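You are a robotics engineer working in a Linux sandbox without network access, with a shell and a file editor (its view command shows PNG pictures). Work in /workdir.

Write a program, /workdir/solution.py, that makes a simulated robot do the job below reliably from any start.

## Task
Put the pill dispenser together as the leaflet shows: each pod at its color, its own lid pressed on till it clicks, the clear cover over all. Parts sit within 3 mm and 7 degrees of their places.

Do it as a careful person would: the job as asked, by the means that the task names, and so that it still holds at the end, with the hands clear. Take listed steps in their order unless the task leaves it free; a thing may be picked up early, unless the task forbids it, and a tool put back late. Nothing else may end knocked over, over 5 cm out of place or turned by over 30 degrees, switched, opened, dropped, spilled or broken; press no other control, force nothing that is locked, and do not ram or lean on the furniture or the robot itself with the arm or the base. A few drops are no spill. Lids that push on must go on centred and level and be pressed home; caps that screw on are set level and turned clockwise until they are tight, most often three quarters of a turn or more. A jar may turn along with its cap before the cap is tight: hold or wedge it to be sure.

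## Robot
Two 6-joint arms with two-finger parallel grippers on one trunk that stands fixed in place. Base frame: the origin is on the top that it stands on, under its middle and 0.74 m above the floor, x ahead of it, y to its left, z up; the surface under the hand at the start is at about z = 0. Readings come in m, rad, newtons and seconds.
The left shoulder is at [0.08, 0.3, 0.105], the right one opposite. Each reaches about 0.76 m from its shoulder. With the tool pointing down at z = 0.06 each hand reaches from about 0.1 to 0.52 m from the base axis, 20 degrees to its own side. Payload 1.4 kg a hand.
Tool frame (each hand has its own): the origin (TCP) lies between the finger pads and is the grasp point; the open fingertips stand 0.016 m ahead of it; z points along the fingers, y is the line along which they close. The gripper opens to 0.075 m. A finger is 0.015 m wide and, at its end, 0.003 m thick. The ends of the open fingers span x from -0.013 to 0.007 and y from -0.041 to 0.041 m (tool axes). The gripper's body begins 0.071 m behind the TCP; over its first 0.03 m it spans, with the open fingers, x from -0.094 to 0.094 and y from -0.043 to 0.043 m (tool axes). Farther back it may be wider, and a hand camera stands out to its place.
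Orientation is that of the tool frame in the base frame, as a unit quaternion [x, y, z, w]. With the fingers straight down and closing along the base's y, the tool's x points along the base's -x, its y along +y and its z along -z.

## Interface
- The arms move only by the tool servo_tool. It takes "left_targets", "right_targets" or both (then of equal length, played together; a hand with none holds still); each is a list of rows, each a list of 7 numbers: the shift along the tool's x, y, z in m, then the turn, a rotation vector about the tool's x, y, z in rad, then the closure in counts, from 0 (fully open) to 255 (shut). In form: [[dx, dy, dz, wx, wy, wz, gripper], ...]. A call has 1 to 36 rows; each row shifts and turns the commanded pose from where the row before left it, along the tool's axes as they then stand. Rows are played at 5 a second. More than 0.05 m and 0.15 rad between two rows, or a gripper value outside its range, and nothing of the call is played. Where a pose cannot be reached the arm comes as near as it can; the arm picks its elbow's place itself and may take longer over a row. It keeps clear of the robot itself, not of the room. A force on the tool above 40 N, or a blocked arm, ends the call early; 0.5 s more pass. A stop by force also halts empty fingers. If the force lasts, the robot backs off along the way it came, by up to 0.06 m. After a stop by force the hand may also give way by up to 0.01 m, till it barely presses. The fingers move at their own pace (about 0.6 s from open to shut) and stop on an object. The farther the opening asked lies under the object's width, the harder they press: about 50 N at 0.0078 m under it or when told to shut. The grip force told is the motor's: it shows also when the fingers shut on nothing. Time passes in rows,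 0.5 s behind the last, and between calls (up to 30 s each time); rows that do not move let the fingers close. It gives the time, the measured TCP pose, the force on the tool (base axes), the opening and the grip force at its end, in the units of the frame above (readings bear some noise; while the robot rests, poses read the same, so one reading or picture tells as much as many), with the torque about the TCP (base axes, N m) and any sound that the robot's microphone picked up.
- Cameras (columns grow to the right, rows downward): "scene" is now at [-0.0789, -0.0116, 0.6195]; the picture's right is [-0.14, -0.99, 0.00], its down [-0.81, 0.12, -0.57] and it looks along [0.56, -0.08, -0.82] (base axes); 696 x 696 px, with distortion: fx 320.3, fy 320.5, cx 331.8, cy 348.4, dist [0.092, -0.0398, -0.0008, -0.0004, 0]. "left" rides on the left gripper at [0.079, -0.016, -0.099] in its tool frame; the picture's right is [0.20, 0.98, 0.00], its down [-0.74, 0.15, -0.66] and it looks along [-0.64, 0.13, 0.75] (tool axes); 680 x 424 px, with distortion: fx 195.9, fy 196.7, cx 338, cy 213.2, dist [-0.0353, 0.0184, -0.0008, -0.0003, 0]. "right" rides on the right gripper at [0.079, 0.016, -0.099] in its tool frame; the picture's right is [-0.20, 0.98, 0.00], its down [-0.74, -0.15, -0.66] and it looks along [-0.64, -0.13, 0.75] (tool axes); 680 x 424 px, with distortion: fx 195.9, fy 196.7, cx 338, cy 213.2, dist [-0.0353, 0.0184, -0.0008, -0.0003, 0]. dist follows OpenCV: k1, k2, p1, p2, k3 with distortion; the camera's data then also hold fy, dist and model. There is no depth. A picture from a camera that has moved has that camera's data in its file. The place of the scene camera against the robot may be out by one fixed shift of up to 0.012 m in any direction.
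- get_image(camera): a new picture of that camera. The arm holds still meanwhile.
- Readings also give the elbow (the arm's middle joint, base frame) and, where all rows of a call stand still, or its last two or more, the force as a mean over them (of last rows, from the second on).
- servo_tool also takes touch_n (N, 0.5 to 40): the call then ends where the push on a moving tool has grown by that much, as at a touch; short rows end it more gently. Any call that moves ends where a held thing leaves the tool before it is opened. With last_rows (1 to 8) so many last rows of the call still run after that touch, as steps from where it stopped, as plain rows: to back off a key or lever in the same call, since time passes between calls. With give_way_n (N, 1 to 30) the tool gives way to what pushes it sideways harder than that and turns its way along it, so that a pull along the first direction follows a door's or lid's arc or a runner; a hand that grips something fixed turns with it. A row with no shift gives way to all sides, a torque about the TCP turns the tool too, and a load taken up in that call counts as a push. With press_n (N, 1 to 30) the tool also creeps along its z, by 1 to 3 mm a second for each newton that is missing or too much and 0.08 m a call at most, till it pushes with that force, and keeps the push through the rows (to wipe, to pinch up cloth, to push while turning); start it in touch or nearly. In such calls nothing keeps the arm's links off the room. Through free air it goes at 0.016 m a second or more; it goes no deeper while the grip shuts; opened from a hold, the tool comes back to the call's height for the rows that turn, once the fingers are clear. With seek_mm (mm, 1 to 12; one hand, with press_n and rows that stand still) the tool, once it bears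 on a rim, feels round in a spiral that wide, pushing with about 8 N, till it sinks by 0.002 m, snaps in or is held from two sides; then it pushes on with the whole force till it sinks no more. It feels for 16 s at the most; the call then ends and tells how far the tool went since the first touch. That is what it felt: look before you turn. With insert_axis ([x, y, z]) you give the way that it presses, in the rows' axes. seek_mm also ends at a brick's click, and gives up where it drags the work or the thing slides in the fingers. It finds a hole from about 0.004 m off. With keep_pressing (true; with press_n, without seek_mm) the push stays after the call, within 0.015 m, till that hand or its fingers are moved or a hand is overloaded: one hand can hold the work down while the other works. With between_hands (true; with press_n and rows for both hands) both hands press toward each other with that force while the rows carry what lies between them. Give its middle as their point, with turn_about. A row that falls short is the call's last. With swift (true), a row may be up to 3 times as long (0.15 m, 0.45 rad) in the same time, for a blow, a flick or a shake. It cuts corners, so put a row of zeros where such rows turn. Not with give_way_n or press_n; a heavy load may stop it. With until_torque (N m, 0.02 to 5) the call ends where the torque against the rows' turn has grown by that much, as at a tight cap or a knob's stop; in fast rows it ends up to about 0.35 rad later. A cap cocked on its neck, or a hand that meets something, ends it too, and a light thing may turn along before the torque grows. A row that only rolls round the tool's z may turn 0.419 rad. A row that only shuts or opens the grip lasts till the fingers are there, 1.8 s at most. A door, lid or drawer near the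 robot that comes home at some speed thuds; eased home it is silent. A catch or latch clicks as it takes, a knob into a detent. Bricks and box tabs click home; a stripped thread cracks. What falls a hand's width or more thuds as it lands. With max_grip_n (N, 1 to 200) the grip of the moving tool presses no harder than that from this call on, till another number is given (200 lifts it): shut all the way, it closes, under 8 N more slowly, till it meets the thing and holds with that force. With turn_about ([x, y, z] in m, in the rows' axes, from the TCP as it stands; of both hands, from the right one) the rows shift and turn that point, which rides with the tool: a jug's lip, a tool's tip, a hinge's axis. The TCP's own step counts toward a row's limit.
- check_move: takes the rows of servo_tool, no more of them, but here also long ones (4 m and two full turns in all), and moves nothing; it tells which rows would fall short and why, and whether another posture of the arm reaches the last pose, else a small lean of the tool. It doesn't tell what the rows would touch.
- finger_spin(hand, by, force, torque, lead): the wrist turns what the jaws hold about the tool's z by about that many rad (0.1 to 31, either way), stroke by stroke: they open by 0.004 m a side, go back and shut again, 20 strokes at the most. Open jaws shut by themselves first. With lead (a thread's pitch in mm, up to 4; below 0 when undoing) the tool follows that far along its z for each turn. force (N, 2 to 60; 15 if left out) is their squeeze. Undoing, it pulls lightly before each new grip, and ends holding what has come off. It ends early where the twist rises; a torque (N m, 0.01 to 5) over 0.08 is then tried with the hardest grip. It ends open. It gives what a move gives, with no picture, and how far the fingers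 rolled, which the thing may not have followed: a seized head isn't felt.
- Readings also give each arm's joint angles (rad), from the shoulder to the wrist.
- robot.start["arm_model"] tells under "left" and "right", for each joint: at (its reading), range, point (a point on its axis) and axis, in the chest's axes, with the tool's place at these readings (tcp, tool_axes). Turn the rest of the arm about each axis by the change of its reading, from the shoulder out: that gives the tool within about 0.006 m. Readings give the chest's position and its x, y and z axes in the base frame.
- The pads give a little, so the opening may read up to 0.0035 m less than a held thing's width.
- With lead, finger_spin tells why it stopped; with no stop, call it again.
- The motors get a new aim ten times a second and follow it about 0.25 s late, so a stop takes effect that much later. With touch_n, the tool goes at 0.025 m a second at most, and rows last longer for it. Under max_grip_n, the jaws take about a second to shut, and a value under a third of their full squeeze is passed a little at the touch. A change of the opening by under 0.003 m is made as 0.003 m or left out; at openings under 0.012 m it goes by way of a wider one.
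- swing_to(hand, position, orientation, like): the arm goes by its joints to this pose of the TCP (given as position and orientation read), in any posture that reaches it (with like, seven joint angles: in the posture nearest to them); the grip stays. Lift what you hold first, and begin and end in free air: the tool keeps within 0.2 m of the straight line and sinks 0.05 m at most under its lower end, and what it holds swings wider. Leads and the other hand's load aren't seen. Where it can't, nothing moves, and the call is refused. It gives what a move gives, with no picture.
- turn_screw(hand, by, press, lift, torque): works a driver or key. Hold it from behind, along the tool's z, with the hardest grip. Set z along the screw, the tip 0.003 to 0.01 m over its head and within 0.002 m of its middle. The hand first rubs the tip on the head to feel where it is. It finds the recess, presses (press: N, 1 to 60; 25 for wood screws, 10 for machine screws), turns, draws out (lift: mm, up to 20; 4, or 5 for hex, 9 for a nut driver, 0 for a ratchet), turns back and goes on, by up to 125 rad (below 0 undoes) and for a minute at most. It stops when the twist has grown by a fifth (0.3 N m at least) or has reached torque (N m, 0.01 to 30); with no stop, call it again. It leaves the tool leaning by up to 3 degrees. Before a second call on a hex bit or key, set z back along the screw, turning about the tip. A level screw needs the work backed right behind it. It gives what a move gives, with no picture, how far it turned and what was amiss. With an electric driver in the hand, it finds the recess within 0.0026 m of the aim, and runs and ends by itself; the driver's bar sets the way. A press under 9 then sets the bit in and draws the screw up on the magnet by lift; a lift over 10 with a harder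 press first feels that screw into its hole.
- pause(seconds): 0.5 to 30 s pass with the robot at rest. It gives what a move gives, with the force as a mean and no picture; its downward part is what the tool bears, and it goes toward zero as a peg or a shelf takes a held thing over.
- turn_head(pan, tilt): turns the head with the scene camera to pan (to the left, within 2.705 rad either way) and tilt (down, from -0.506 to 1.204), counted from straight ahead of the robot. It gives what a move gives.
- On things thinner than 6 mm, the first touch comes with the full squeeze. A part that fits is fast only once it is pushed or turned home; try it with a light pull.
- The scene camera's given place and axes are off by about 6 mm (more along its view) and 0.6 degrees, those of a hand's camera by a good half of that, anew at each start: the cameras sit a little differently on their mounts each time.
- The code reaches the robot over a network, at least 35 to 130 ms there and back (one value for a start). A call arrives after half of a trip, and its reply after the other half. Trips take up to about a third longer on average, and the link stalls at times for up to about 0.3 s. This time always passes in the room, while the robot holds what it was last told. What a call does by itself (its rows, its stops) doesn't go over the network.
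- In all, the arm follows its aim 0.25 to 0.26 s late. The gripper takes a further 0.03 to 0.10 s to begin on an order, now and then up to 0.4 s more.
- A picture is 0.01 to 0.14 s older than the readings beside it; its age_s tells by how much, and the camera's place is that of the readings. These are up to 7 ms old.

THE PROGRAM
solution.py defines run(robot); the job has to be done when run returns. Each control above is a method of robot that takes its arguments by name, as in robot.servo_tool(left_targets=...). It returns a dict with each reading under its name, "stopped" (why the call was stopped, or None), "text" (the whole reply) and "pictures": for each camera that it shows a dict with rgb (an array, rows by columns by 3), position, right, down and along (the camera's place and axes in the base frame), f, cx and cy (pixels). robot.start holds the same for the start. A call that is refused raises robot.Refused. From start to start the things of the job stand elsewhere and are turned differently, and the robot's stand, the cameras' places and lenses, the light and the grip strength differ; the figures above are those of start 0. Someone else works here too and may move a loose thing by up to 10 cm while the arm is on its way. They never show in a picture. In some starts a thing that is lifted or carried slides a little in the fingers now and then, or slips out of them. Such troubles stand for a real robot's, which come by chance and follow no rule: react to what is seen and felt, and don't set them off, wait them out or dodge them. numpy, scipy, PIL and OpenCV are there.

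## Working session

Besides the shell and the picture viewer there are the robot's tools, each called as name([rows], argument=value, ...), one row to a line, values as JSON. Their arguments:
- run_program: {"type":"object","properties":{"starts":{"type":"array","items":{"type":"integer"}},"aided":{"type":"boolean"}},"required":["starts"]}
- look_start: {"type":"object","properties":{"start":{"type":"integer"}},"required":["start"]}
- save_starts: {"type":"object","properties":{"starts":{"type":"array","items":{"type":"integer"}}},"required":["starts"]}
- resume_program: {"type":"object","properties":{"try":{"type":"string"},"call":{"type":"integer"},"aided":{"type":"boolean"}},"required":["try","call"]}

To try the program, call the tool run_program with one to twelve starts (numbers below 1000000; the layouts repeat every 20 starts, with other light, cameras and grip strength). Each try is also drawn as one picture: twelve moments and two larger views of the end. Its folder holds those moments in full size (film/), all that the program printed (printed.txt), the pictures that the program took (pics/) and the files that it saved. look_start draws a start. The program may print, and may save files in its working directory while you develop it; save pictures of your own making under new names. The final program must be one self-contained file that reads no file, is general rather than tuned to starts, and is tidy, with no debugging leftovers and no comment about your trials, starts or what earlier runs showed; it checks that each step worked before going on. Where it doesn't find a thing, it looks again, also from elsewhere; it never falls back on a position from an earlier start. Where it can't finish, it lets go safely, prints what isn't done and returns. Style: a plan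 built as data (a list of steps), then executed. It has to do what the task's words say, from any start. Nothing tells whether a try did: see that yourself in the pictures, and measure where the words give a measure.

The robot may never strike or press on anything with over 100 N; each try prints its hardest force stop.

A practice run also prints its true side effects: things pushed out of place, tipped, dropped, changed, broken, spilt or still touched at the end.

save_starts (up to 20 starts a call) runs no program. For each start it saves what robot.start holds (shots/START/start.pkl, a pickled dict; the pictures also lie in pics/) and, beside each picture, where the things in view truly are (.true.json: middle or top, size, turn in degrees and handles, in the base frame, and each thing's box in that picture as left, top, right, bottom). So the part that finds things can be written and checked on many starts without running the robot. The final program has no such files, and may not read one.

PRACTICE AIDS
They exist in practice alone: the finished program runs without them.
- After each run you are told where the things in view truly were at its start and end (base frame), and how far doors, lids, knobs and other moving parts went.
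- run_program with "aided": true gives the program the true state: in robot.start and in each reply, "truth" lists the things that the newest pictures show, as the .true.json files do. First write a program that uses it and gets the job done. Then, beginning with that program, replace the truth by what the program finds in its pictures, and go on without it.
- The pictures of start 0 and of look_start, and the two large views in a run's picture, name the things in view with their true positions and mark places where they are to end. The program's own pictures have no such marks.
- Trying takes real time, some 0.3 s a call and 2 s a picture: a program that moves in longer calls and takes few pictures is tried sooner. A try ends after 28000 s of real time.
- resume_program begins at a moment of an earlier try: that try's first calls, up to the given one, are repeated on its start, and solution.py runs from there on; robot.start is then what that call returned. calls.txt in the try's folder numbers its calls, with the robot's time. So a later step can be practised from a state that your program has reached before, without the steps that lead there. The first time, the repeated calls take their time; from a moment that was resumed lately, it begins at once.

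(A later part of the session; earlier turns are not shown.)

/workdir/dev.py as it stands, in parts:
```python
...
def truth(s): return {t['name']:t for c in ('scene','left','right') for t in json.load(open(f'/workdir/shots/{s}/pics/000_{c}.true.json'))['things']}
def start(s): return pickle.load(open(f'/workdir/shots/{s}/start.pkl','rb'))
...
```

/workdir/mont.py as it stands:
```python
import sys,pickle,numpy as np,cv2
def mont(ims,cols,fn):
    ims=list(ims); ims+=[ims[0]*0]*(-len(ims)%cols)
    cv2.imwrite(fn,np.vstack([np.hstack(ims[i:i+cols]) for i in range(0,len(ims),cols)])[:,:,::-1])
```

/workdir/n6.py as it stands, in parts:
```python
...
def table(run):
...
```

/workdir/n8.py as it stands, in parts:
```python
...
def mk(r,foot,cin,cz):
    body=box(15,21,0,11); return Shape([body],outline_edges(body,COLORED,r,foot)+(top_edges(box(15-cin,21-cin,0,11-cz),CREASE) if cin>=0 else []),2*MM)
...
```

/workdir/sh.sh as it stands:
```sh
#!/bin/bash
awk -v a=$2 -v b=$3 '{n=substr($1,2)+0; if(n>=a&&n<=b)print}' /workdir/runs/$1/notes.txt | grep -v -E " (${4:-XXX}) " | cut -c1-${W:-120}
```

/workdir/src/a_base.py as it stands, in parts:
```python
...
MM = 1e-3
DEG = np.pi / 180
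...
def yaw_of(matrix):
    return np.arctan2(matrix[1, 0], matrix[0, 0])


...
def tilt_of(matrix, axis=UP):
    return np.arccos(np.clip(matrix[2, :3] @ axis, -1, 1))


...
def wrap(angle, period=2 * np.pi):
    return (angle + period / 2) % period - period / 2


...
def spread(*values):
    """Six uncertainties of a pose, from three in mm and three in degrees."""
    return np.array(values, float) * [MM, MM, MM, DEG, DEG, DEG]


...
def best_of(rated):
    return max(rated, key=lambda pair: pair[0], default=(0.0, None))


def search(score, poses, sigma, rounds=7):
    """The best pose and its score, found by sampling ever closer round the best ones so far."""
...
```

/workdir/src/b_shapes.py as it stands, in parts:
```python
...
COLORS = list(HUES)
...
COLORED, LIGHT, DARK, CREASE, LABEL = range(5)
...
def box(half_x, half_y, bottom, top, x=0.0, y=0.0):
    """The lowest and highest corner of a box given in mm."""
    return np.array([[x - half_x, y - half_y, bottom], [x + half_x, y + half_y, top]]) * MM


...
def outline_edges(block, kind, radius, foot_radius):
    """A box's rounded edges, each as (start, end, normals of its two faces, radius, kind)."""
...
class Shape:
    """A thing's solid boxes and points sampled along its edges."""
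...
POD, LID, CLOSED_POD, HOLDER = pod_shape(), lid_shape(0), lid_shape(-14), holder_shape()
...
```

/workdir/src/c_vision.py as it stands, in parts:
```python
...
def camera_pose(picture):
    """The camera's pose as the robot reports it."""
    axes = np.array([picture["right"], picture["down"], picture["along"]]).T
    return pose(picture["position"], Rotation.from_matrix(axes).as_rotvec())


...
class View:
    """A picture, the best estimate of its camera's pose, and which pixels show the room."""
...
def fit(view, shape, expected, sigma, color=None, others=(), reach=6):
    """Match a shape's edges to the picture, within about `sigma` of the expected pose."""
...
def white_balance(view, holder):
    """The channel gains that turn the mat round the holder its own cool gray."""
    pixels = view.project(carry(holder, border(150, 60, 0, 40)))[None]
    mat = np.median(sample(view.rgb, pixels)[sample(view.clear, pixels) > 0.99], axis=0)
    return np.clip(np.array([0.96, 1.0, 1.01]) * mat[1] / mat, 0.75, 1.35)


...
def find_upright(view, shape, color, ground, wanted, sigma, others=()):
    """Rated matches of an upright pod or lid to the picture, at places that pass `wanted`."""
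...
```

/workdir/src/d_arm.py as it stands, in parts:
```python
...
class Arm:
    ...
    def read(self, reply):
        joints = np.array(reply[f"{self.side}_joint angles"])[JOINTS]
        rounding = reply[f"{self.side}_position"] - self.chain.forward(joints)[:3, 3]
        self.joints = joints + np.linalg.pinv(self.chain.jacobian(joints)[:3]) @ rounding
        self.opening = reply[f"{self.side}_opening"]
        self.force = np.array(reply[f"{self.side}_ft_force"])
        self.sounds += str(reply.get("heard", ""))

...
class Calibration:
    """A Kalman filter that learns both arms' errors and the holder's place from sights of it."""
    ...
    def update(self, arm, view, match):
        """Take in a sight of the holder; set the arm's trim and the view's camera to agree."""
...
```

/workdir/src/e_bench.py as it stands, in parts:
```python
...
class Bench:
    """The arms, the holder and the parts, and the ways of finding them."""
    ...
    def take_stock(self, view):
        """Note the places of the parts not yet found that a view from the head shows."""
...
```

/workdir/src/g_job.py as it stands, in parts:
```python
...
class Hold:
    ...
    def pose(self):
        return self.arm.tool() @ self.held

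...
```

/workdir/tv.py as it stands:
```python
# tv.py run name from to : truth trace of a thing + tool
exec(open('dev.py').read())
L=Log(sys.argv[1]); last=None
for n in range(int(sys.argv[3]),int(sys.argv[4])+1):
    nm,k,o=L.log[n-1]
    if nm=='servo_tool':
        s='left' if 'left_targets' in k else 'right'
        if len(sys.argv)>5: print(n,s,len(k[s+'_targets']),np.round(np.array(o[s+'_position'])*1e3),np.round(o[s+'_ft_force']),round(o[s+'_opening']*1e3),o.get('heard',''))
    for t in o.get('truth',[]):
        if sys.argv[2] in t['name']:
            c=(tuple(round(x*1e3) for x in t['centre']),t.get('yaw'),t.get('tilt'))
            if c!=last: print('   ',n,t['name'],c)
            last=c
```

```bash
cd /workdir && cat st.py n9.py n6.py dev.py; cat sub.py
```

```text
import re,glob,sys,numpy as np,collections
np.set_printoptions(suppress=True,linewidth=200,precision=2)
def nums(s): return np.array([float(x) for x in s.split()])
def parse(pat):
    out=[]
    for f in sorted(glob.glob(f'/workdir/runs/{pat}/notes.txt')):
        cur=None
        for l in open(f):
            w=l.split()
            if len(w)<2: continue
            if w[1]=='plan':
                m=re.match(r'#(\d+) plan (.*) (left|right) (\S+) ',l)
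                cur=dict(run=f.split('/')[-2],n=int(m[1]),name=m[2],side=m[3],pitch=float(m[4]),looks=0,land=0,press=[],tr=[],seat=None); out.append(cur)
            elif cur is None: continue
            elif w[1]=='miss': cur['looks']+=1
            elif w[1]=='press':
                if float(w[2])<3: cur['land']+=1
                cur['press'].append(l)
            elif w[1]=='TROUBLE': cur['tr'].append(l.strip())
            elif w[1]=='seated?': cur['seat']=l.strip()
    return out
if __name__=='__main__':
    D=[d for d in parse(sys.argv[1]) if d['looks']]
    for kind in ('pod','lid','cover'):
        for side in ('left','right'):
            x=[d for d in D if d['name'].endswith(kind) and d['side']==side]
            if x: print(kind,side,len(x),'looks %.1f'%np.mean([d['looks'] for d in x]),'landings',sorted(collections.Counter(d['land'] for d in x).items()))
    for d in parse(sys.argv[1]):
        for t in d['tr']: print(d['run'],t[:130])
import glob,sys,numpy as np
from n6 import table
D=[d for p in sys.argv[1:] for r in sorted(glob.glob('runs/'+p)) for d in table(r) if abs(d['bias']).max()<6]
for kind in ('lid','pod'):
  print(kind); ok=[]
  for d in D:
    if d['kind']!=kind: continue
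    P=d['press']; first=[P[0]]
    for p in P[1:]:
        if p[0]<3: break
        first.append(p)
    e=d['m'][-1][1][:2]*d['dir']; t=e-d['bias'][:2]
    gaps=[(round(p[3]+.12*p[6]-d['bias'][2],1),round(p[6]),p[7]) for p in first]
    if d['land']>1: print(d['run'],d['color'],d['side'],d['pitch'],'est',e,'true',t,'landed',np.array(first[0][1:3])*d['dir']-d['bias'][:2],'tilt',d['m'][-1][1][3:],' '.join('%s/%d'%g[:2] for g in gaps),d['land'])
    else: ok.append((t,gaps,np.array(first[0][1:3])*d['dir']-d['bias'][:2]))
  print('ok true',np.percentile([o[0] for o in ok],(0,5,50,95,100),axis=0).T,'landed',np.percentile([o[2] for o in ok],(0,5,50,95,100),axis=0).T)
  pre=[g[0] for o in ok for g in o[1] if not g[2] and g[1]>7]; print('bearing gap',len(pre),np.percentile(pre,(0,5,50,95,100)))
  if kind=='lid': print('snapped gap',np.percentile([o[1][-1][0] for o in ok],(0,5,50,95,100)),np.percentile([o[1][-1][1] for o in ok],(0,5,50,95,100)))
import re,glob,sys,numpy as np,pickle,collections,os
np.set_printoptions(suppress=True,linewidth=200,precision=1)
def table(run):
    c=run+'/bias.pkl'
    if os.path.exists(c): return pickle.load(open(c,'rb'))
    st,log,_=pickle.load(open(run+'/log.pkl','rb')); cur={}; T=[]
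    for _,_,o in log:
        cur={**cur,**{t['name']:t for t in o.get('truth',[])}}; T.append(cur)
    out=[]; d=None
    for l in open(run+'/notes.txt'):
        w=l.split()
        if len(w)<2 or w[0][0]!='#': continue
        n=int(w[0][1:])
        if w[1]=='plan' and w[2]!='cover': d=dict(run=run[5:],color=w[2],kind=w[3],side=w[4],pitch=float(w[5]),m=[],land=0,sights=[],held=None,press=[]); out.append(d)
        elif w[1]=='plan': d=None
        elif d is None: continue
        elif w[1]=='sight': d['sights'].append(n)
        elif w[1]=='held': d['held']=n
        elif w[1]=='press':
            d['land']+=float(w[2])<3; d['last']=n
            d['press'].append((float(w[2]),*[float(x) for g in re.findall(r'\[(.*?)\]',l) for x in g.split()],'snap' in l))
        elif w[1]=='miss' and not d['land']: d['m'].append((n,np.array(re.search('<(.*)>',l)[1].split(),float)))
    res=[]
    for d in out:
        if not d['land']: continue
        nm=d['color']+(' pill pod' if d['kind']=='pod' else ' pod lid'); pn=d['color']+' pill pod'
        pod=T[min(d['last']+4,len(T)-1)][pn] if d['kind']=='pod' else T[d['m'][0][0]-1][pn]
        yaw=np.radians((pod['yaw']+180)%180-180); R=np.array([[np.cos(yaw),np.sin(yaw),0],[-np.sin(yaw),np.cos(yaw),0],[0,0,1]])
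        seat=np.array(pod['centre'])+(0,0,0.0135*(d['kind']=='lid'))
        d['bias']=np.mean([e[:3]-R@(np.array(T[n-1][nm]['centre'])-seat)*1e3 for n,e in d['m']],0)
        p=list(log[d['m'][-1][0]-1][2]['pictures'].values())[0]; d['dir']=np.sign((R@p['along'])[0]); d['bias'][:2]*=d['dir']
        res.append(d)
    pickle.dump(res,open(c,'wb')); return res
if __name__=='__main__':
    D=[]
    for run in sorted(r for p in sys.argv[1:] for r in glob.glob('runs/'+p)):
        t=table(run); D+=t
        print(run[5:].ljust(12),' | '.join(' '.join('%s%4.1f/%4.1f%s'%(d['side'][0],d['bias'][0],d['bias'][2],'*' if d['land']>1 else ' ') for d in t if d['kind']==k) for k in('lid',)))
    for k in('pod','lid'):
        for c in 'red orange yellow green teal blue purple'.split():
            b=np.array([d['bias'] for d in D if d['kind']==k and d['color']==c]); print(k,c,len(b),np.median(b,0),b.std(0))
import glob,pickle,json,sys,time
for _f in sorted(glob.glob('/workdir/src/[a-y]_*.py')): exec(compile(open(_f).read(),_f,'exec'))
from mont import mont
np.set_printoptions(suppress=True,linewidth=200,precision=2)
def tpose(t): return upright([*t['centre'][:2],t['centre'][2]-t['size'][2]/2],np.radians(t['yaw']))
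def truth(s): return {t['name']:t for c in ('scene','left','right') for t in json.load(open(f'/workdir/shots/{s}/pics/000_{c}.true.json'))['things']}
def start(s): return pickle.load(open(f'/workdir/shots/{s}/start.pkl','rb'))
def mmdeg(T): return (untwist(T)/spread(1,1,1,1,1,1)).round(1)
def draw(v,shape,T,im=None,z=2,col=(255,0,0),others=()):
    if im is None: im=cv2.resize(np.clip(v.rgb,0,255).astype('uint8'),None,fx=z,fy=z,interpolation=cv2.INTER_CUBIC)
    for p in visible_edges(v,shape,T,others)[1]: cv2.circle(im,tuple(((p+.5)*z*16-8).astype(int)),14,col,-1,cv2.LINE_AA,4)
    return im

def note(*a): pass
class Log:
    def __init__(s,name):
        s.start,s.log,s.fits=pickle.load(open(glob.glob(f'/workdir/runs/{name}/log.pkl')[0],'rb'))
    def pic(s,n): return list(s.log[n-1][2]['pictures'].values())[0]
    def at(s,n,shape=None): return [f for f in s.fits if f['n']==n and shape in (None,f['shape'])]
    def view(s,f):
        v=View(s.pic(f['n']),f['cam'],f['wb']); v.clear=np.unpackbits(f['clear'])[:v.clear.size].reshape(v.clear.shape).astype('float32'); return v
def crop(v,shape,T,half=60,z=3,dots=True,others=()):
    im=draw(v,shape,T,z=z,col=(0,255,0),others=others) if dots else cv2.resize(np.clip(v.rgb,0,255).astype('uint8'),None,fx=z,fy=z,interpolation=cv2.INTER_CUBIC)
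    c=v.project(carry(T,shape.middle[None]))[0]*z
    return cv2.getRectSubPix(im,(2*half*z,2*half*z),tuple(map(float,c.round()+.5)))
def aims(L):
    """per servo call: n, side, aim before, aim after, joints before, joints after, force, rows"""
    class R: start=L.start
    A={s:Arm(R,s) for s in('left','right')}; T={s:A[s].chain.forward(A[s].aim) for s in A}; out=[]
    for n,(name,k,o) in enumerate(L.log,1):
        if name not in('servo_tool','swing_to'): continue
        s=k.get('hand') or ('left' if 'left_targets' in k else 'right'); a=A[s]; a0=a.chain.inverse(T[s]); q0=a.joints.copy(); a.read(o)
        if name=='swing_to': T[s]=pose(k['position'],Rotation.from_quat(k['orientation']).as_rotvec())
        else:
            for r in k[s+'_targets']: T[s]=T[s]@twist(np.array(r[:6],float))
        if o['stopped']: T[s]=a.chain.forward(a.joints)
        out.append(dict(n=n,s=s,a0=a0,a1=a.chain.inverse(T[s]),q0=q0,q1=a.joints.copy(),F=a.force,k=k,arm=a,t=o['t'],o=o))
    return out
def odd_views(pat):
    out=[]
    for run in sorted(glob.glob('/workdir/runs/'+pat)):
        L=Log(run.split('/')[-1]); H,V=pickle.load(open(run+'/views.pkl','rb'))
        for name,h,f,tr in V: out.append((run[-2:],H,name,h,L.view(f),{t['name'].replace('pill ','').replace('pod lid','lid'):t for t in tr}))
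    return out
def sub(f,a,b):
    f={'a':'src/a_base.py','b':'src/b_shapes.py','c':'src/c_vision.py','d':'src/d_arm.py','e':'src/e_bench.py','f':'src/f_plan.py','g':'src/g_job.py','z':'src/z_run.py'}.get(f,f)
    s=open(f).read(); assert s.count(a)==1,(f,a,s.count(a)); open(f,'w').write(s.replace(a,b))
```

```bash
cd /workdir && W=130 ./sh.sh 017_start12 312 321 'holder'; python3 tv.py 017_start12 green 316 320 1; python3 st.py '01[57]*' | head -8; cat n8.py
```

```text
#314 miss <-1.4 -1.2 12.4 -0.1 0.3 0.2> T[306, -65, 47] -82.0 3
#316 miss <-0.0 -0.1 12.9 -0.3 0.3 0.0> T[307, -66, 48] -82.0 3
#317 press 2 [-2.7 -0.1 6.1] [0.1 -4.7 22.7] 
#318 miss <-3.0 0.5 8.6 0.7 1.6 0.1> T[307, -63, 43] -82.0 6
#319 REPLY servo_tool None snap []
#321 miss <3.3 -1.3 12.9 -0.4 0.2 -0.2> T[307, -69, 48] -82.0 2
    316 green pill pod ((307, -63, 26), -82.0, 0)
    316 green pod lid ((307, -66, 48), -82.0, 3)
317 right 5 [308. -69.  55.] [ 0. -5. 23.] 41 
    317 green pill pod ((307, -62, 27), -82.0, 7)
    317 green pod lid ((307, -63, 43), -82.0, 6)
    318 green pill pod ((307, -62, 27), -82.0, 7)
    318 green pod lid ((307, -63, 43), -82.0, 6)
319 right 3 [310. -69.  59.] [-1. -1. -1.] 41 snap
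    319 green pill pod ((308, -64, 32), -82.0, 2)
    319 green pod lid ((308, -65, 45), -82.0, 2)
320 right 8 [308. -73.  62.] [2. 1. 5.] 41 
    320 green pill pod ((306, -69, 34), -83.0, 2)
    320 green pod lid ((307, -69, 48), -82.0, 2)
pod left 95 looks 4.1 landings [(1, 80), (2, 9), (3, 4), (4, 1), (5, 1)]
pod right 19 looks 3.3 landings [(1, 18), (2, 1)]
lid left 28 looks 4.4 landings [(1, 26), (4, 1), (7, 1)]
lid right 86 looks 4.3 landings [(1, 73), (2, 9), (3, 1), (6, 1), (7, 2)]
cover left 9 looks 4.4 landings [(1, 8), (4, 1)]
cover right 6 looks 2.7 landings [(0, 1), (1, 5)]
015_start10 #127 TROUBLE green pod it is no longer where it was
015_start10 #499 TROUBLE purple lid it has shifted in the fingers
exec(open('/workdir/dev.py').read())
S=pickle.load(open('lids.pkl','rb'))
def vw(f,p):
    v=View(p,f['cam'],f['wb']); v.clear=np.unpackbits(f['clear'])[:v.clear.size].reshape(v.clear.shape).astype('float32'); return v
V=[(d,f,vw(f,p),h,vw(h,q)) for d,f,p,h,q in S]
def mk(r,foot,cin,cz):
    body=box(15,21,0,11); return Shape([body],outline_edges(body,COLORED,r,foot)+(top_edges(box(15-cin,21-cin,0,11-cz),CREASE) if cin>=0 else []),2*MM)
def ev(sh):
    E={s:[] for s in (0.3,1,3)}; shares=[]
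    for d,f,v,h,w in V:
        m=fit(v,sh,f['pose'],spread(10,10,6,.3,.3,15),d['color'],reach=3); shares.append(m.share)
        ex=pose(m.pose[:3,3]-f['pose'][:3,3])@h['expected']; dr=np.sign(w.camera[:3,2]@h['pose'][:3,0])
        for s in E:
            k=fit(w,sh,ex,spread(2,1,s,.2,.3,.5),d['color'],reach=3)
            E[s].append((inv(h['pose'])@k.pose)[:3,3]*1e3*(dr,dr,1)+d['bias'])
    return ' | '.join('%s %s'%(np.mean(e,0),np.std(e,0)) for e in E.values())+' %.2f'%np.mean(shares)
if __name__=='__main__':
  for a in ((1.5,.5,.3,.6),(1,.5,.3,.6),(.5,.5,.3,.6),(0,0,.3,.6),(.5,0,.3,.6),(.5,.5,.15,.15),(.5,.5,.3,1.1),(.5,.5,-1,0),(0,1,.3,.6)): print(a,ev(mk(*a)))
```

```bash
cd /workdir && cat > ml.py <<'E'
import re,glob,sys,numpy as np
np.set_printoptions(suppress=True,linewidth=200,precision=1)
def parse(pat):
  out=[]
  for f in sorted(glob.glob(f'/workdir/runs/{pat}/notes.txt')):
    cur=None
    for l in open(f):
        w=l.split()
        if len(w)<2: continue
        if w[1]=='plan': cur=dict(run=f.split('/')[-2],n=w[0],name=' '.join(w[2:6]),L=[],last=None,post=False); out.append(cur)
        elif cur is None: continue
        elif w[1]=='miss':
            m=np.array(re.search('<(.*)>',l)[1].split(),float)
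            if cur['post']: cur['L'][-1]['post']=m; cur['post']=False
            cur['last']=m
        elif w[1]=='press':
            v=[float(x) for g in re.findall(r'\[(.*?)\]',l) for x in g.split()]
            if not cur['post']: cur['L'].append(dict(aim=cur['last'],land=np.array(v),post=None)); cur['post']=True
  return out
if __name__=='__main__':
  for d in parse(sys.argv[1]):
    if len(d['L'])>=int(sys.argv[2]):
        print(d['run'],d['n'],d['name'])
        for l in d['L']: print('    aim',l['aim'][:3],'land',l['land'][:3],'F%.0f'%l['land'][5],'post',l['post'][:3] if l['post'] is not None else 'OK')
E
python3 ml.py '01[57]*' 2 | cut -c1-110
```

```text
015_start10 #155 green pod left 0
    aim [ 0.4 -0.7 12.8] land [-1.  -1.   4.7] F20 post [-0.5 -0.8  6.3]
    aim [-0.8 -0.  11.2] land [-0.  -0.3 -0.4] F7 post OK
015_start10 #511 purple lid right 0
    aim [-0.2  0.6 14. ] land [1.1 0.1 3.8] F17 post [ 0.2 -0.7  4.8]
    aim [ 0.6 -0.7 11.9] land [1.1 0.2 3.5] F17 post OK
015_start11 #26 red pod left 0
    aim [-0.6  0.5 12.9] land [-1.9 -0.3  4.7] F22 post [-0.3 -0.6  6.5]
    aim [-0.7  0.2 12. ] land [-0.2  0.1 -0.1] F9 post OK
015_start11 #74 yellow pod left 0
    aim [-0.2  0.2 13.7] land [-0.9 -0.5  5.7] F17 post [-0.9 -0.5  7.1]
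    aim [-0.4  0.4 12.2] land [-0.9 -0.1  0.3] F10 post OK
015_start11 #100 green pod left 0
    aim [-0.1 -0.6 12.5] land [-0.9 -1.1  4.5] F16 post [-0.8 -0.9  6.3]
    aim [ 0.5 -0.  12.6] land [-0.4 -0.4  4.5] F16 post [-0.5 -0.6  5.9]
    aim [-0.1  0.5 11.7] land [ 0.4  0.6 -0.8] F4 post OK
015_start11 #134 teal pod left 0.08
    aim [-1.  -0.3 10.7] land [-1.5  0.5  4.7] F12 post [-1.2 -1.6  5.9]
    aim [ 0.4  1.  15.9] land [-2.2  1.8  4.6] F13 post [-2.3 -0.8  5.9]
    aim [ 0.8 -0.3 13.7] land [1.4 2.8 0.3] F2 post OK
015_start11 #202 blue pod right 0
    aim [-0.2  0.5 13.3] land [ 1.7 -0.   4.2] F21 post [ 0.3 -0.4  5.4]
    aim [ 0.5  0.3 12.7] land [ 0.1  0.  -1.3] F6 post OK
015_start11 #418 teal lid right 0
    aim [-0.5  0.7 13. ] land [1.8 0.  4.4] F21 post [ 1.2 -0.5  5.4]
    aim [ 0.5  0.2 10.6] land [ 0.6 -0.4  0.5] F10 post OK
015_start6 #425 purple lid right 0
    aim [-0.1 -0.5 10.3] land [-0.6 -0.5  5.7] F23 post [-0.3 -0.5  7.3]
    aim [ 0.5  0.  12.3] land [ 0.3 -1.4  6.2] F21 post [ 0.2 -0.9  7.6]
    aim [-0.1  0.5 12.7] land [-2.   0.2  2.1] F13 post OK
015_start6 #462 cover left 0 0.056
    aim [ 0.3  0.7 12.5] land [-0.6  2.3  4.9] F17 post [0.2 0.8 6.4]
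    aim [-1.4  0.6 12.8] land [-1.2  2.1  4.2] F17 post [0.2 0.9 5.1]
    aim [-0.1 -0.1 13.1] land [-1.   0.2  4.3] F16 post [-0.1 -1.1  5.8]
    aim [ 0.9 -0.6 12.3] land [-1.5  0.4  3.3] F16 post OK
015_start7 #26 red pod left 0
    aim [-0.5 -0.4 12. ] land [-1.7 -1.2  3.4] F23 post [ 0.4 -0.3  5.2]
    aim [-0.1 -1.1 12. ] land [-0.8 -1.6  4.6] F21 post [-0.4 -1.   6.1]
    aim [-0.3  0.5 11.9] land [ 0.3  0.9 -0.4] F7 post OK
015_start7 #86 yellow pod left 0
    aim [-0.8  0.5 12.9] land [-3.2 -0.9  4.9] F22 post [-1.9 -0.7  6.8]
    aim [-0.7 -0.  10.7] land [ 0.3  0.2 -1.6] F5 post OK
015_start7 #211 purple pod left 0
    aim [ 0.1 -0.6 10.2] land [ 0.1 -0.2  3.4] F11 post [ 0.6 -0.4  4.7]
    aim [-0.2  0.4 11.3] land [-2.  -0.3  4.5] F14 post [-1.9 -0.3  6.5]
    aim [ 1.4 -0.  14.9] land [-2.  -0.9  5.3] F13 post [-1.7 -1.6  6.5]
    aim [ 0.1  0.2 13.1] land [ 0.7  0.8 -1.7] F6 post OK
015_start7 #352 green lid right 0
    aim [-0.8  0.3 12.5] land [ 3.  -0.1  7.4] F17 post [ 1.7 -0.6  8.9]
    aim [ 0.3  0.  10.7] land [ 1.9 -0.7  3. ] F12 post OK
015_start9 #48 orange pod left 0
    aim [ 0.  -0.8 13.8] land [-0.5 -1.3  4.4] F22 post [-0.4 -0.5  6. ]
    aim [-0.5 -0.1 12.2] land [-0.3  0.6 -0.4] F4 post OK
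015_start9 #158 blue pod left 0
    aim [-0.2  0.8 13.7] land [-3.3  0.9  5.7] F9 post [-2.2 -0.5  6.9]
    aim [-0.9  0.4 11.3] land [ 1.1 -0.2 -0.3] F1 post OK
017_start12 #295 green lid right 0
    aim [ 0.7  0.4 13.4] land [-1.2 -0.6  6.4] F24 post [-0.8  0.5  9.1]
    aim [-0.  -0.1 12.9] land [-2.7 -0.1  6.1] F23 post [-3.   0.5  8.6]
    aim [ 0.2 -0.3 13.7] land [-1.7  0.4  2.8] F16 post [-3.8  1.5  2.4]
    aim [-0.2 -0.9 12.8] land [-5.8  0.7  3.6] F12 post [-7.   1.3  3.5]
    aim [-0.9 -0.6 13.7] land [-2.8 -1.5  6.6] F22 post [-2.5 -0.4  8.5]
    aim [-0.9  0.8 13.6] land [-1.6 -0.7  5.8] F23 post [-2.1  0.7  8.8]
    aim [-1.   0.3 12.7] land [-2.4 -1.3  6.1] F22 post [-1.9  0.8  8.7]
017_start13 #367 purple lid right 0
    aim [ 0.1  0.9 13.3] land [ 2.6 -0.4  5.1] F23 post [ 1.8 -0.9  6.7]
    aim [ 0.2 -1.2 10.8] land [ 0.9 -0.1  2.1] F11 post OK
017_start15 #554 purple lid right 0
    aim [ 0.  -0.6 13.7] land [-1.4 -0.9  3.1] F23 post [-1.4 -0.1  6.2]
    aim [ 0.3  0.7 13. ] land [ 0.6 -3.2  3.5] F25 post [ 0.7 -0.4  6.4]
    aim [ 0.3 -0.1 12.5] land [ 0.2 -4.2  2.6] F26 post [ 0.3 -0.6  6.3]
    aim [-0.2 -0.7 12.9] land [ 0.2 -3.7  2.6] F25 post [ 0.1 -0.8  6.1]
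    aim [ 0.4 -0.3 11.5] land [ 0.6 -3.5  3.3] F24 post [ 0.5 -1.6  6.5]
    aim [-0.5  0.6 12.2] land [-1.3  0.4  1.2] F19 post OK
017_start16 #74 yellow pod left 0.24
    aim [-1.1  0.4 10. ] land [-2.4 -0.1  5.1] F12 post [-0.9  0.   5.2]
    aim [-0.4 -0.1 11.7] land [-0.1  0.3 -0.4] F5 post OK
017_start16 #236 red lid right 0
    aim [ 0.7 -0.4 12.1] land [ 0.3 -1.5  6.1] F21 post [ 0.6 -0.6  8. ]
    aim [ 0.  -0.4 11.6] land [-0.9  0.6  2.1] F13 post OK
017_start16 #268 orange lid right 0.08
    aim [ 0.7  0.2 13.4] land [-0.2 -1.1  6.4] F21 post [-0.  -0.5  8. ]
    aim [-0.4 -0.6 11.9] land [-0.9  0.6  2.7] F14 post OK
017_start16 #408 purple lid right 0
    aim [ 0.9  0.1 12.7] land [-0.8 -2.6  6.2] F25 post [-0.1 -0.3  8.5]
    aim [ 0.2  0.1 12.9] land [-0.5 -2.3  6.6] F24 post [-0.2 -0.1  8.6]
    aim [-0.2 -0.1 12.8] land [-0.9 -3.6  6.1] F24 post [-0.5 -0.6  8.4]
    aim [ 0.1 -0.8 11.5] land [-0.4 -3.6  5.7] F24 post [-0.6 -0.6  8.7]
    aim [ 1.3  0.1 13.1] land [ 0.5 -2.8  6. ] F25 post [ 0.7 -0.1  8.5]
    aim [ 0.8  0.4 13. ] land [-0.4 -3.1  5.6] F24 post [0.3 0.1 8.5]
    aim [ 0.6  1.1 13.3] land [-0.4 -2.   6.4] F25 post [-0.2  0.1  8.7]
017_start16 #482 purple lid right 0
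    aim [ 0.4  0.2 12.8] land [ 2.  -1.2  4.9] F23 post [ 1.2 -0.8  6.4]
    aim [ 0.3  0.9 12.2] land [ 1.3 -0.3  0.8] F12 post OK
017_start17 #99 green pod left 0
    aim [-0.2 -0.1 12.5] land [-2.7 -1.6  5.3] F16 post [-2.6 -1.2  7. ]
    aim [ 0.5  0.6 11.7] land [-1.8 -1.2  5.2] F16 post [-1.8 -0.7  6.9]
    aim [ 0.2  0.5 10.2] land [ 0.4  0.6 -1.1] F5 post OK
017_start17 #139 teal pod left 0.16
    aim [-0.3  0.6 13.3] land [-2.8  0.2  5.8] F15 post [-2.2 -0.6  7.6]
    aim [-0.3  0.7  9.2] land [-0.1 -0.2 -0.7] F6 post OK
017_start18 #374 blue lid right 0
    aim [ 0.3 -0.2 12.4] land [ 2.1 -1.   5.5] F22 post [ 0.4 -0.6  7.4]
    aim [ 0.9 -0.  11.9] land [ 1.6 -0.6  2.8] F14 post OK
017_start19 #456 purple lid right 0
    aim [ 0.5  0.6 13.2] land [ 1.1 -1.   4.6] F19 post [ 1.3 -0.7  5.3]
    aim [-1.2 -0.1 11.5] land [ 0.  -0.4  0.3] F10 post OK
017_start28 #143 green pod left 0
    aim [ 0.1  0.3 13.3] land [ 1.3 -0.6  3. ] F22 post [1.  0.3 4.8]
    aim [-0.2  0.2 12.9] land [ 1.1 -0.4  2. ] F21 post OK
017_start28 #295 orange lid left 0
    aim [ 0.8 -0.2 13.5] land [-1.7 -3.9  4.8] F28 post [-1.1 -0.9  9.4]
    aim [-0.4 -0.6 12.5] land [-2.9 -3.7  4.3] F31 post [-1.9 -0.7  9.6]
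    aim [-0.   0.2 12.8] land [-1.8 -0.7  2.6] F21 post [-3.4  0.6  3.7]
    aim [-0.4 -2.7 12.1] land [-3.5 -4.6  4.6] F35 post [-3.1 -1.2  9.1]
    aim [ 1.5 -0.6 11.9] land [-5.4 -2.8  3. ] F24 post [-5.3 -0.6  6.1]
    aim [-1.1 -0.5 12.8] land [-2.4 -2.7  3.2] F24 post [-3.  -0.7  6.4]
    aim [-1.3 -0.2 12.4] land [-1.4 -1.8  3.3] F23 post [-3.2 -0.1  6.4]
017_start28 #518 teal lid left 0
    aim [ 1.  -0.7 14.2] land [ 1.  -0.7  2.3] F18 post [1.5 0.4 1.4]
    aim [ 0.6  0.6 13.7] land [ 0.8 -2.1  2.9] F20 post [ 1.3 -2.1  4.1]
    aim [ 0.2 -0.2 13.1] land [ 1.4 -1.4  1.9] F20 post [2.  0.2 3.3]
    aim [ 2.  -0.7  5.1] land [ 2.3 -3.2 -0.3] F29 post OK
017_start28 #855 green pod left 0
    aim [-0.7 -0.4 12.5] land [-1.  -2.5  2.3] F23 post [-1.2 -1.   4. ]
    aim [ 0.6  0.6 12. ] land [-0.2 -4.1  2.2] F24 post [ 0.4 -1.3  5.2]
    aim [ 0.3  0.2 11.7] land [ 0.4 -1.4  3.6] F21 post [ 0.3 -0.8  5. ]
    aim [ 0.9  0.4 11.4] land [ 1.  -1.1  3.5] F22 post [ 1.4 -0.6  4.9]
    aim [-1.5  1.4 13.9] land [-1.7 -1.4  0. ] F12 post OK
```

```bash
cd /workdir && cat > ml2.py <<'E'
from ml import *
D=[d for p in sys.argv[1:] for d in parse(p) if not (d['run'] in('017_start28','017_start12') and int(d['n'][1:])>290)]
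for kind in('pod','lid'):
    L=[(l['aim'],l['post'] is None,k) for d in D if kind in d['name'] for k,l in enumerate(d['L']) if k<2]
    A=np.array([l[0] for l in L]); ok=np.array([l[1] for l in L])
    print(kind,len(ok),ok.mean())
    for ax,nm,edges in((0,'x',[-3,-.6,-.2,.2,.6,3]),(1,'y',[-3,-.6,-.2,.2,.6,3]),(2,'z',[5,11,12,12.6,13.2,20]),(3,'rx',[-9,-1,-.3,.3,1,9]),(4,'ry',[-9,-1,-.3,.3,1,9]),(5,'rz',[-9,-1,-.3,.3,1,9])):
        print('  ',nm,' '.join('%g..%g:%d/%d'%(a,b,(~ok[(A[:,ax]>=a)&(A[:,ax]<b)]).sum(),((A[:,ax]>=a)&(A[:,ax]<b)).sum()) for a,b in zip(edges,edges[1:])))
from n6 import table
T=[d for p in sys.argv[1:] for r in sorted(glob.glob('runs/'+p)) for d in table(r) if abs(d['bias']).max()<6]
for kind in('pod','lid'):
  for side in('left','right'):
    for dr in(-1,1):
        x=[d for d in T if (d['kind'],d['side'],d['dir'])==(kind,side,dr)]
        if x: b=np.array([d['bias']*(dr,dr,1) for d in x]); print(kind,side,dr,len(x),'bias(holder frame)',b.mean(0),b.std(0),'fail',sum(d['land']>1 for d in x),'bias of fails',np.mean([d['bias']*(dr,dr,1) for d in x if d['land']>1] or [0],0))
E
python3 ml2.py '01[57]*'
```

```text
pod 128 0.84375
   x -3..-0.6:3/22 -0.6..-0.2:3/39 -0.2..0.2:10/33 0.2..0.6:4/26 0.6..3:0/8
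   y -3..-0.6:3/8 -0.6..-0.2:4/19 -0.2..0.2:2/19 0.2..0.6:7/46 0.6..3:4/36
   z 5..11:3/15 11..12:2/16 12..12.6:4/32 12.6..13.2:4/27 13.2..20:7/38
   rx -9..-1:0/0 -1..-0.3:3/35 -0.3..0.3:13/71 0.3..1:4/20 1..9:0/2
   ry -9..-1:0/0 -1..-0.3:0/8 -0.3..0.3:9/67 0.3..1:10/49 1..9:1/4
   rz -9..-1:0/0 -1..-0.3:4/18 -0.3..0.3:15/102 0.3..1:1/8 1..9:0/0
lid 115 0.8695652173913043
   x -3..-0.6:1/13 -0.6..-0.2:1/15 -0.2..0.2:4/26 0.2..0.6:6/38 0.6..3:3/23
   y -3..-0.6:0/10 -0.6..-0.2:3/15 -0.2..0.2:4/29 0.2..0.6:3/36 0.6..3:5/25
   z 5..11:1/12 11..12:0/22 12..12.6:4/26 12.6..13.2:5/25 13.2..20:5/30
   rx -9..-1:0/2 -1..-0.3:2/25 -0.3..0.3:6/41 0.3..1:4/35 1..9:3/12
   ry -9..-1:0/2 -1..-0.3:3/20 -0.3..0.3:6/61 0.3..1:5/24 1..9:1/8
   rz -9..-1:0/1 -1..-0.3:2/14 -0.3..0.3:12/79 0.3..1:1/21 1..9:0/0
pod left -1 7 bias(holder frame) [ 0.2 -0.6  0.2] [1.2 0.3 1.2] fail 1 bias of fails [-2.5 -0.1 -2.6]
pod left 1 87 bias(holder frame) [-0.1 -0.2 -0.2] [0.8 0.5 0.8] fail 13 bias of fails [ 0.3 -0.  -0.4]
pod right -1 18 bias(holder frame) [-0.3 -0.1 -0.5] [0.9 0.5 1.2] fail 1 bias of fails [-0.2  0.2  0.1]
pod right 1 1 bias(holder frame) [ 1.  -0.5 -0.2] [0. 0. 0.] fail 0 bias of fails 0.0
lid left -1 3 bias(holder frame) [0.4 0.4 1.6] [0.3 0.2 0.2] fail 1 bias of fails [0.6 0.7 1.6]
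lid left 1 25 bias(holder frame) [-1.6 -0.3  2.8] [0.8 0.6 0.9] fail 1 bias of fails [-2.5 -0.2  4. ]
lid right -1 69 bias(holder frame) [ 0.9 -0.5  2.3] [0.8 0.7 0.9] fail 6 bias of fails [ 0.2 -0.1  1.5]
lid right 1 16 bias(holder frame) [-1.4  0.2  3.1] [0.4 0.7 0.9] fail 6 bias of fails [-1.6  0.6  3.5]
```

```bash
cd /workdir && cp -r src src_v3 && ls -t *.py | head -40 | tr '\n' ' '; grep -l "odd_views" *.py; grep -l take_stock *.py; ls runs/*/views.pkl; cat exp6.py | head -60
```

```text
ml2.py ml.py n9.py n8.py n7.py n6.py solution.py lint.py n5.py devtail.py n4.py n3.py tv.py n2.py exp7.py n1.py exp6.py sub.py exp5.py k1.py o2.py mv.py o1.py dev.py exp4.py r2.py r1.py st.py h1.py exp2.py c6.py c4.py d1.py d2.py exp3.py c5.py t4.py c3.py c2.py c1.py dev.py
o1.py
o2.py
solution.py
t4.py
runs/011_start20/views.pkl
runs/011_start22/views.pkl
runs/011_start25/views.pkl
_ins=Job.insert; _done=set()
def insert(self,turn):
    h=self.hold; b=self.bench
    if h.part.name in _done: return _ins(self,turn)
    _done.add(h.part.name)
    rng=np.random.default_rng(int(abs(b.holder[0,3])*1e7))
    P=b.seat(h.part)@pose((*rng.normal(size=2)*.009,0),(0,0,rng.normal()*.1))@turn
    b.travel(h.arm,h.tool_for(P,CLEAR_HEIGHT[h.part.shape]+.005)); h.arm.grip(.07); h.arm.grip(0)
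    raise Trouble('DROPPED')
Job.insert=insert


# ---------------------------------------------------------------- the plan

PLAN = ([("find the holder and the parts", Job.survey)]
        + [(f"put the {color} pod at its color", Job.fit_part, f"{color} pod") for color in COLORS]
        + [(f"press the {color} lid on", Job.fit_part, f"{color} lid") for color in COLORS]
        + [("put the cover over all", Job.fit_part, "cover"),
           ("take the hands clear", Job.stand_clear)])
PASSES = 3  # each further pass takes up the steps that are not done yet


def run(robot):
    job = Job(robot)
    for _ in range(PASSES):
        undone = []
        for wording, step, *arguments in PLAN:
            try:
                step(job, *arguments)
            except Trouble as trouble:
                undone.append(f"Not done: {wording} ({trouble})")
        if not undone:
            break
    print("\n".join(undone) or "The pill dispenser is assembled.")
```

```bash
cd /workdir && cat o2.py t4.py; cat n7.py | head -30
```

```text
exec(open('dev.py').read())
ims=[]; TAG=plain_shape(box(17,8,11,13,y=-30.6))
V=odd_views('011*')
for run,H,name,h,v,tr in V:
    m=fit(v,HOLDER,H,spread(4,4,4,1.5,1.5,1.5),reach=8); v.ok=h and m.share>.45 and m.count>60
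    if v.ok: v.camera=H@inv(m.pose)@v.camera
for run,H,name,h,v,tr in V:
    if h==.065 and name in tr and (tr[name]['tilt']>3 or tr[name]['foot_top_z'][0]>H[2,3]+.005):
        t=tr[name]; c,k=name.split(); shape=POD if k=='pod' else LID; x=(COLORS.index(c)-3)*.035
        rp=[q[5]['red pod']['centre'] for q in V if q[0]==run and 'red pod' in q[5]][0]
        off=np.array(rp)-carry(H,np.array([-.105,.0055,.026])); C=t['centre']-off
        def q(w):
            px=w.project(C+np.array(list(product((-.02,.02),repeat=3)))); d=norm(w.camera[:3,3]-C)
            return sample(w.clear,px[None]).mean()+min(norm(unit(w.camera[:3,3]-C)-unit(v.camera[:3,3]-C)),.7)-3*max(0,d-.22)+.2*bool(w.ok)
        v2=max((w[4] for w in V if w[0]==run and w[3]),key=q)
        others=[(TAG,H@pose((x,0,0)))]+([(POD,H@pose((x,.0055,.012)))] if c in('red','orange') else [])
        t0=time.time(); F=find_tumbled([v,v2],shape,c,H[2,3],lambda p:norm(p-C)<.045,others)
        F.sort(key=lambda f:-f[0])
        if not F: print(run,name,'none'); continue
        val,P=F[0]
        print(run,name,'q %.1f'%q(v2),'tilt',t['tilt'],'yaw',t['yaw'],'| %.2f'%val,'tilt %.0f yaw %.0f'%(tilt_of(P)/DEG,yaw_of(P)/DEG),((carry(P,shape.middle)-C)*1e3).round(),'%.1fs'%(time.time()-t0),[('%.2f'%a,int(tilt_of(b)/DEG)) for a,b in F if abs(tilt_of(b)-tilt_of(P))>.5][:1])
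exec(open('dev.py').read())
def note(*a): pass
class R: pass
H=pickle.load(open('holders.pkl','rb'))
for s in range(20):
    r=R(); r.start=start(s); b=Bench(r); p=r.start['pictures']['scene']; v=View(p,camera_pose(p)); v=View(p,camera_pose(p),white_balance(v,H[s]))
    b.calibration=Calibration(b.arms,H[s]); b.scene=v; b.order=COLORS; b.leaflet=b.holder; T=truth(s)
    b.take_stock(v,spread(10,10,2,3,3,15),b.parts); b.find_cover(v)
    pl=Planner(b); out=[]; t0=time.time()
    for q in b.parts:
        if q.pose is None: out.append('?'); q.seated=True; continue
        m=next(pl.moves(q,0),None)
        if m is None: out.append('NONE')
        else:
            g,goal,d=m; o='%s%.2f/%.1f'%(g.arm.side[0],g.pitch,g.cost)
            if not d:
                q.pose=goal; g,goal2,d=next(pl.moves(q,0)); o+='>(%.2f,%.2f)%s%.2f%s'%(*goal[:2,3],g.arm.side[0],g.pitch,'' if d else '!!')
            out.append(o.replace('0.','.').replace('.00','0'))
        q.seated=True
    print(s,'%.0fs'%(time.time()-t0),' '.join(out))
exec(open('/workdir/dev.py').read())
from n6 import table
print(truth(0)['red pod lid']['size'],truth(0)['red pill pod']['size'])
S=[]
for run in sorted(glob.glob('runs/015*')+glob.glob('runs/017*')):
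    L=Log(run[5:])
    for d in table(run):
        if d['kind']=='lid' and abs(d['bias']).max()<6:
            F=[f for f in L.at(d['sights'][-1],'LID') if abs(f['sigma'][0]-.01)<1e-6]; f=max(F,key=lambda f:f['share']); h=L.at(d['held'],'LID')[0]
            S.append((d,f,L.pic(f['n']),h,L.pic(h['n'])))
pickle.dump(S,open('lids.pkl','wb')); print(len(S))
def vw(f,p):
    v=View(p,f['cam'],f['wb']); v.clear=np.unpackbits(f['clear'])[:v.clear.size].reshape(v.clear.shape).astype('float32'); return v
ims=[]
for d,f,p,h,q in (S[1],S[24],S[59]):
    ims+= [crop(vw(h,q),LID,h['pose'],48,5,dots=False),crop(vw(h,q),LID,h['pose'],48,5)]; print(d['bias'])
cv2.imwrite('/workdir/v/a.png',np.vstack([np.hstack(ims[0::2]),np.hstack(ims[1::2])])[...,::-1])
```

```bash
cd /workdir && cat > q1.py <<'E'
exec(open('dev.py').read())
if len(sys.argv)>1:
    body=box(15,21,0,11); LID.__dict__.update(Shape([body],outline_edges(body,COLORED,.8,1.5),2*MM).__dict__)
class R: pass
H=pickle.load(open('holders.pkl','rb')); bad=[]; E=[]
for s in range(20):
    r=R(); r.start=start(s); b=Bench(r); p=r.start['pictures']['scene']; v=View(p,camera_pose(p)); v=View(p,camera_pose(p),white_balance(v,H[s]))
    b.calibration=Calibration(b.arms,H[s]); b.scene=v; b.order=COLORS; b.layout=b.holder; T=truth(s); b.cover.pose=np.eye(4)
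    b.take_stock(v)
    for q in b.parts[:-1]:
        t=T.get(q.color+(' pill pod' if q.shape is POD else ' pod lid'))
        if t is None: continue
        if q.pose is None: bad.append((s,q.name,'none'))
        elif norm(q.pose[:2,3]-t['centre'][:2])>.03 or abs(wrap(yaw_of(q.pose)-t['yaw']*DEG,np.pi))>.3: bad.append((s,q.name,'wrong'))
print(bad)
S=pickle.load(open('lids.pkl','rb'))
def vw(f,p):
    v=View(p,f['cam'],f['wb']); v.clear=np.unpackbits(f['clear'])[:v.clear.size].reshape(v.clear.shape).astype('float32'); return v
R_=[];ask=0;Hs=[]
for d,f,p,h,q in S:
    v=vw(f,p); val,flat=best_of(find_upright(v,LID,d['color'],f['pose'][2,3],lambda x:norm(x-f['pose'][:3,3])<.03,spread(10,10,4,.3,.3,15)))
    free=fit(v,LID,flat.pose,spread(4,4,3,8,8,5),d['color']); ask+=free.share>flat.share+.08 and tilt_of(free.pose)>6*DEG
    R_.append(val); Hs.append(fit(vw(h,q),LID,h['expected'],spread(2,1,1.2,.2,.3,.5),d['color']).share)
print(np.percentile(R_,(0,5,50,100)),ask,np.percentile(Hs,(0,5,50,100)))
src=open('o2.py').read().split('\n',1)[1].replace("if h==.065 and","if 'lid' in name and h==.065 and").replace("lambda p:norm(p-C)<.045,others","others,lambda p:norm(p-C)<.045")
exec(src)
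E
(python3 q1.py > v/q1a.txt 2>&1 &) ; python3 q1.py 1 > v/q1b.txt 2>&1; sleep 15; cat v/q1a.txt; echo; cat v/q1b.txt
```

```text
[(3, 'purple lid', 'none'), (4, 'purple lid', 'none'), (8, 'red pod', 'none'), (8, 'orange pod', 'none'), (8, 'green pod', 'none'), (10, 'blue pod', 'none'), (14, 'purple lid', 'none'), (15, 'purple lid', 'none')]
[0.48 0.54 0.75 0.94] 1 [0.55 0.59 0.8  1.  ]
20 red lid q 1.5 tilt 0 yaw 134.0 | 0.33 tilt 96 yaw 134 [ -8. -14. -19.] 1.6s [('0.22', 159)]
20 orange lid q 1.7 tilt 25 yaw -45.0 | 0.42 tilt 137 yaw -36 [ 3. -1. -4.] 1.0s [('0.42', 45)]
20 purple lid q 1.8 tilt 27 yaw 135.0 | 0.48 tilt 16 yaw 138 [-6. -1.  3.] 1.6s [('0.38', 164)]
22 red lid q 1.9 tilt 180 yaw -120.0 | 0.55 tilt 176 yaw 66 [-2.  1.  1.] 1.2s [('0.34', 2)]
22 orange lid q 1.8 tilt 15 yaw 110.0 | 0.60 tilt 16 yaw 107 [-1.  1.  2.] 1.3s [('0.37', 165)]
22 purple lid q 1.8 tilt 0 yaw 108.0 | 0.67 tilt 5 yaw 108 [ 1. -0.  2.] 1.6s [('0.44', 174)]
25 red lid q 1.5 tilt 153 yaw -27.0 | 0.53 tilt 155 yaw 153 [-0. -1.  0.] 0.7s [('0.37', 24)]
25 orange lid q 1.9 tilt 90 yaw -171.0 | 0.31 tilt 88 yaw 47 [-1.  0.  1.] 1.2s [('0.23', 129)]
25 purple lid q 1.8 tilt 0 yaw 134.0 | 0.59 tilt 3 yaw -45 [-0. -1.  1.] 1.3s [('0.42', 175)]

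[(3, 'purple lid', 'none'), (4, 'purple lid', 'none'), (8, 'red pod', 'none'), (8, 'orange pod', 'none'), (8, 'green pod', 'none'), (10, 'blue pod', 'none'), (14, 'purple lid', 'none'), (15, 'purple lid', 'none')]
[0.47 0.58 0.82 0.97] 20 [0.47 0.55 1.   1.  ]
20 red lid q 1.5 tilt 0 yaw 134.0 | 0.35 tilt 96 yaw 135 [ -8. -14. -19.] 1.6s [('0.25', 146)]
20 orange lid q 1.7 tilt 25 yaw -45.0 | 0.41 tilt 137 yaw -36 [ 3. -1. -4.] 1.5s [('0.31', 43)]
20 purple lid q 1.8 tilt 27 yaw 135.0 | 0.49 tilt 15 yaw -42 [-6. -1.  2.] 2.2s [('0.37', 164)]
22 red lid q 1.9 tilt 180 yaw -120.0 | 0.56 tilt 177 yaw 66 [-2.  1.  0.] 1.1s [('0.36', 2)]
22 orange lid q 1.8 tilt 15 yaw 110.0 | 0.63 tilt 15 yaw 107 [-1.  1.  2.] 1.3s [('0.38', 164)]
22 purple lid q 1.8 tilt 0 yaw 108.0 | 0.71 tilt 6 yaw 109 [ 1. -1.  2.] 1.6s [('0.43', 174)]
25 red lid q 1.5 tilt 153 yaw -27.0 | 0.51 tilt 155 yaw 153 [-0. -1.  0.] 0.7s [('0.34', 24)]
25 orange lid q 1.9 tilt 90 yaw -171.0 | 0.31 tilt 88 yaw 47 [-1.  0.  1.] 1.1s [('0.21', 129)]
25 purple lid q 1.8 tilt 0 yaw 134.0 | 0.68 tilt 4 yaw 134 [-0. -1.  2.] 1.3s [('0.41', 177)]
```

```bash
cd /workdir && cat > q2.py <<'E'
from n8 import *
sh=mk(.8,1.5,-1,0)
for refit in(0,1):
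  for sx,sz in ((2,1),(2,1.5),(3,2.5),(4,4)):
    E=[];S_=[]
    for d,f,v,h,w in V:
        ex=h['expected']
        if refit:
            m=fit(v,sh,f['pose'],spread(10,10,6,.3,.3,15),d['color'],reach=3); ex=pose(m.pose[:3,3]-f['pose'][:3,3])@ex
        dr=np.sign(w.camera[:3,2]@h['pose'][:3,0])
        k=fit(w,sh,ex,spread(sx,1,sz,.2,.3,.5),d['color']); S_.append(k.share)
        E.append((inv(h['pose'])@k.pose)[:3,3]*1e3*(dr,dr,1)+d['bias'])
    print(refit,sx,sz,np.mean(E,0),np.std(E,0),np.abs(E).max(0),np.percentile(S_,(0,5,50)))
E
python3 q2.py
```

```text
0 2 1 [-0.57  0.27  1.5 ] [0.73 0.74 0.77] [2.67 2.25 3.97] [0.46 0.55 0.98]
0 2 1.5 [-0.25  0.25  1.05] [0.7  0.72 0.69] [2.38 2.22 3.08] [0.47 0.55 1.  ]
0 3 2.5 [0.19 0.21 0.44] [0.82 0.71 0.78] [4.95 2.2  3.9 ] [0.47 0.59 1.  ]
0 4 4 [ 0.72  0.23 -0.23] [1.87 0.7  1.99] [10.47  2.18 10.94] [0.5  0.72 1.  ]
1 2 1 [0.2  0.21 0.41] [0.67 0.69 0.66] [2.39 2.2  2.41] [0.44 0.56 1.  ]
1 2 1.5 [0.32 0.2  0.25] [0.66 0.69 0.65] [2.54 2.19 1.98] [0.45 0.55 1.  ]
1 3 2.5 [ 0.51  0.18 -0.01] [0.84 0.69 0.8 ] [5.09 2.19 4.06] [0.47 0.58 1.  ]
1 4 4 [ 1.04  0.22 -0.62] [2.23 0.7  2.33] [12.19  2.18 11.12] [0.55 0.73 1.  ]
```

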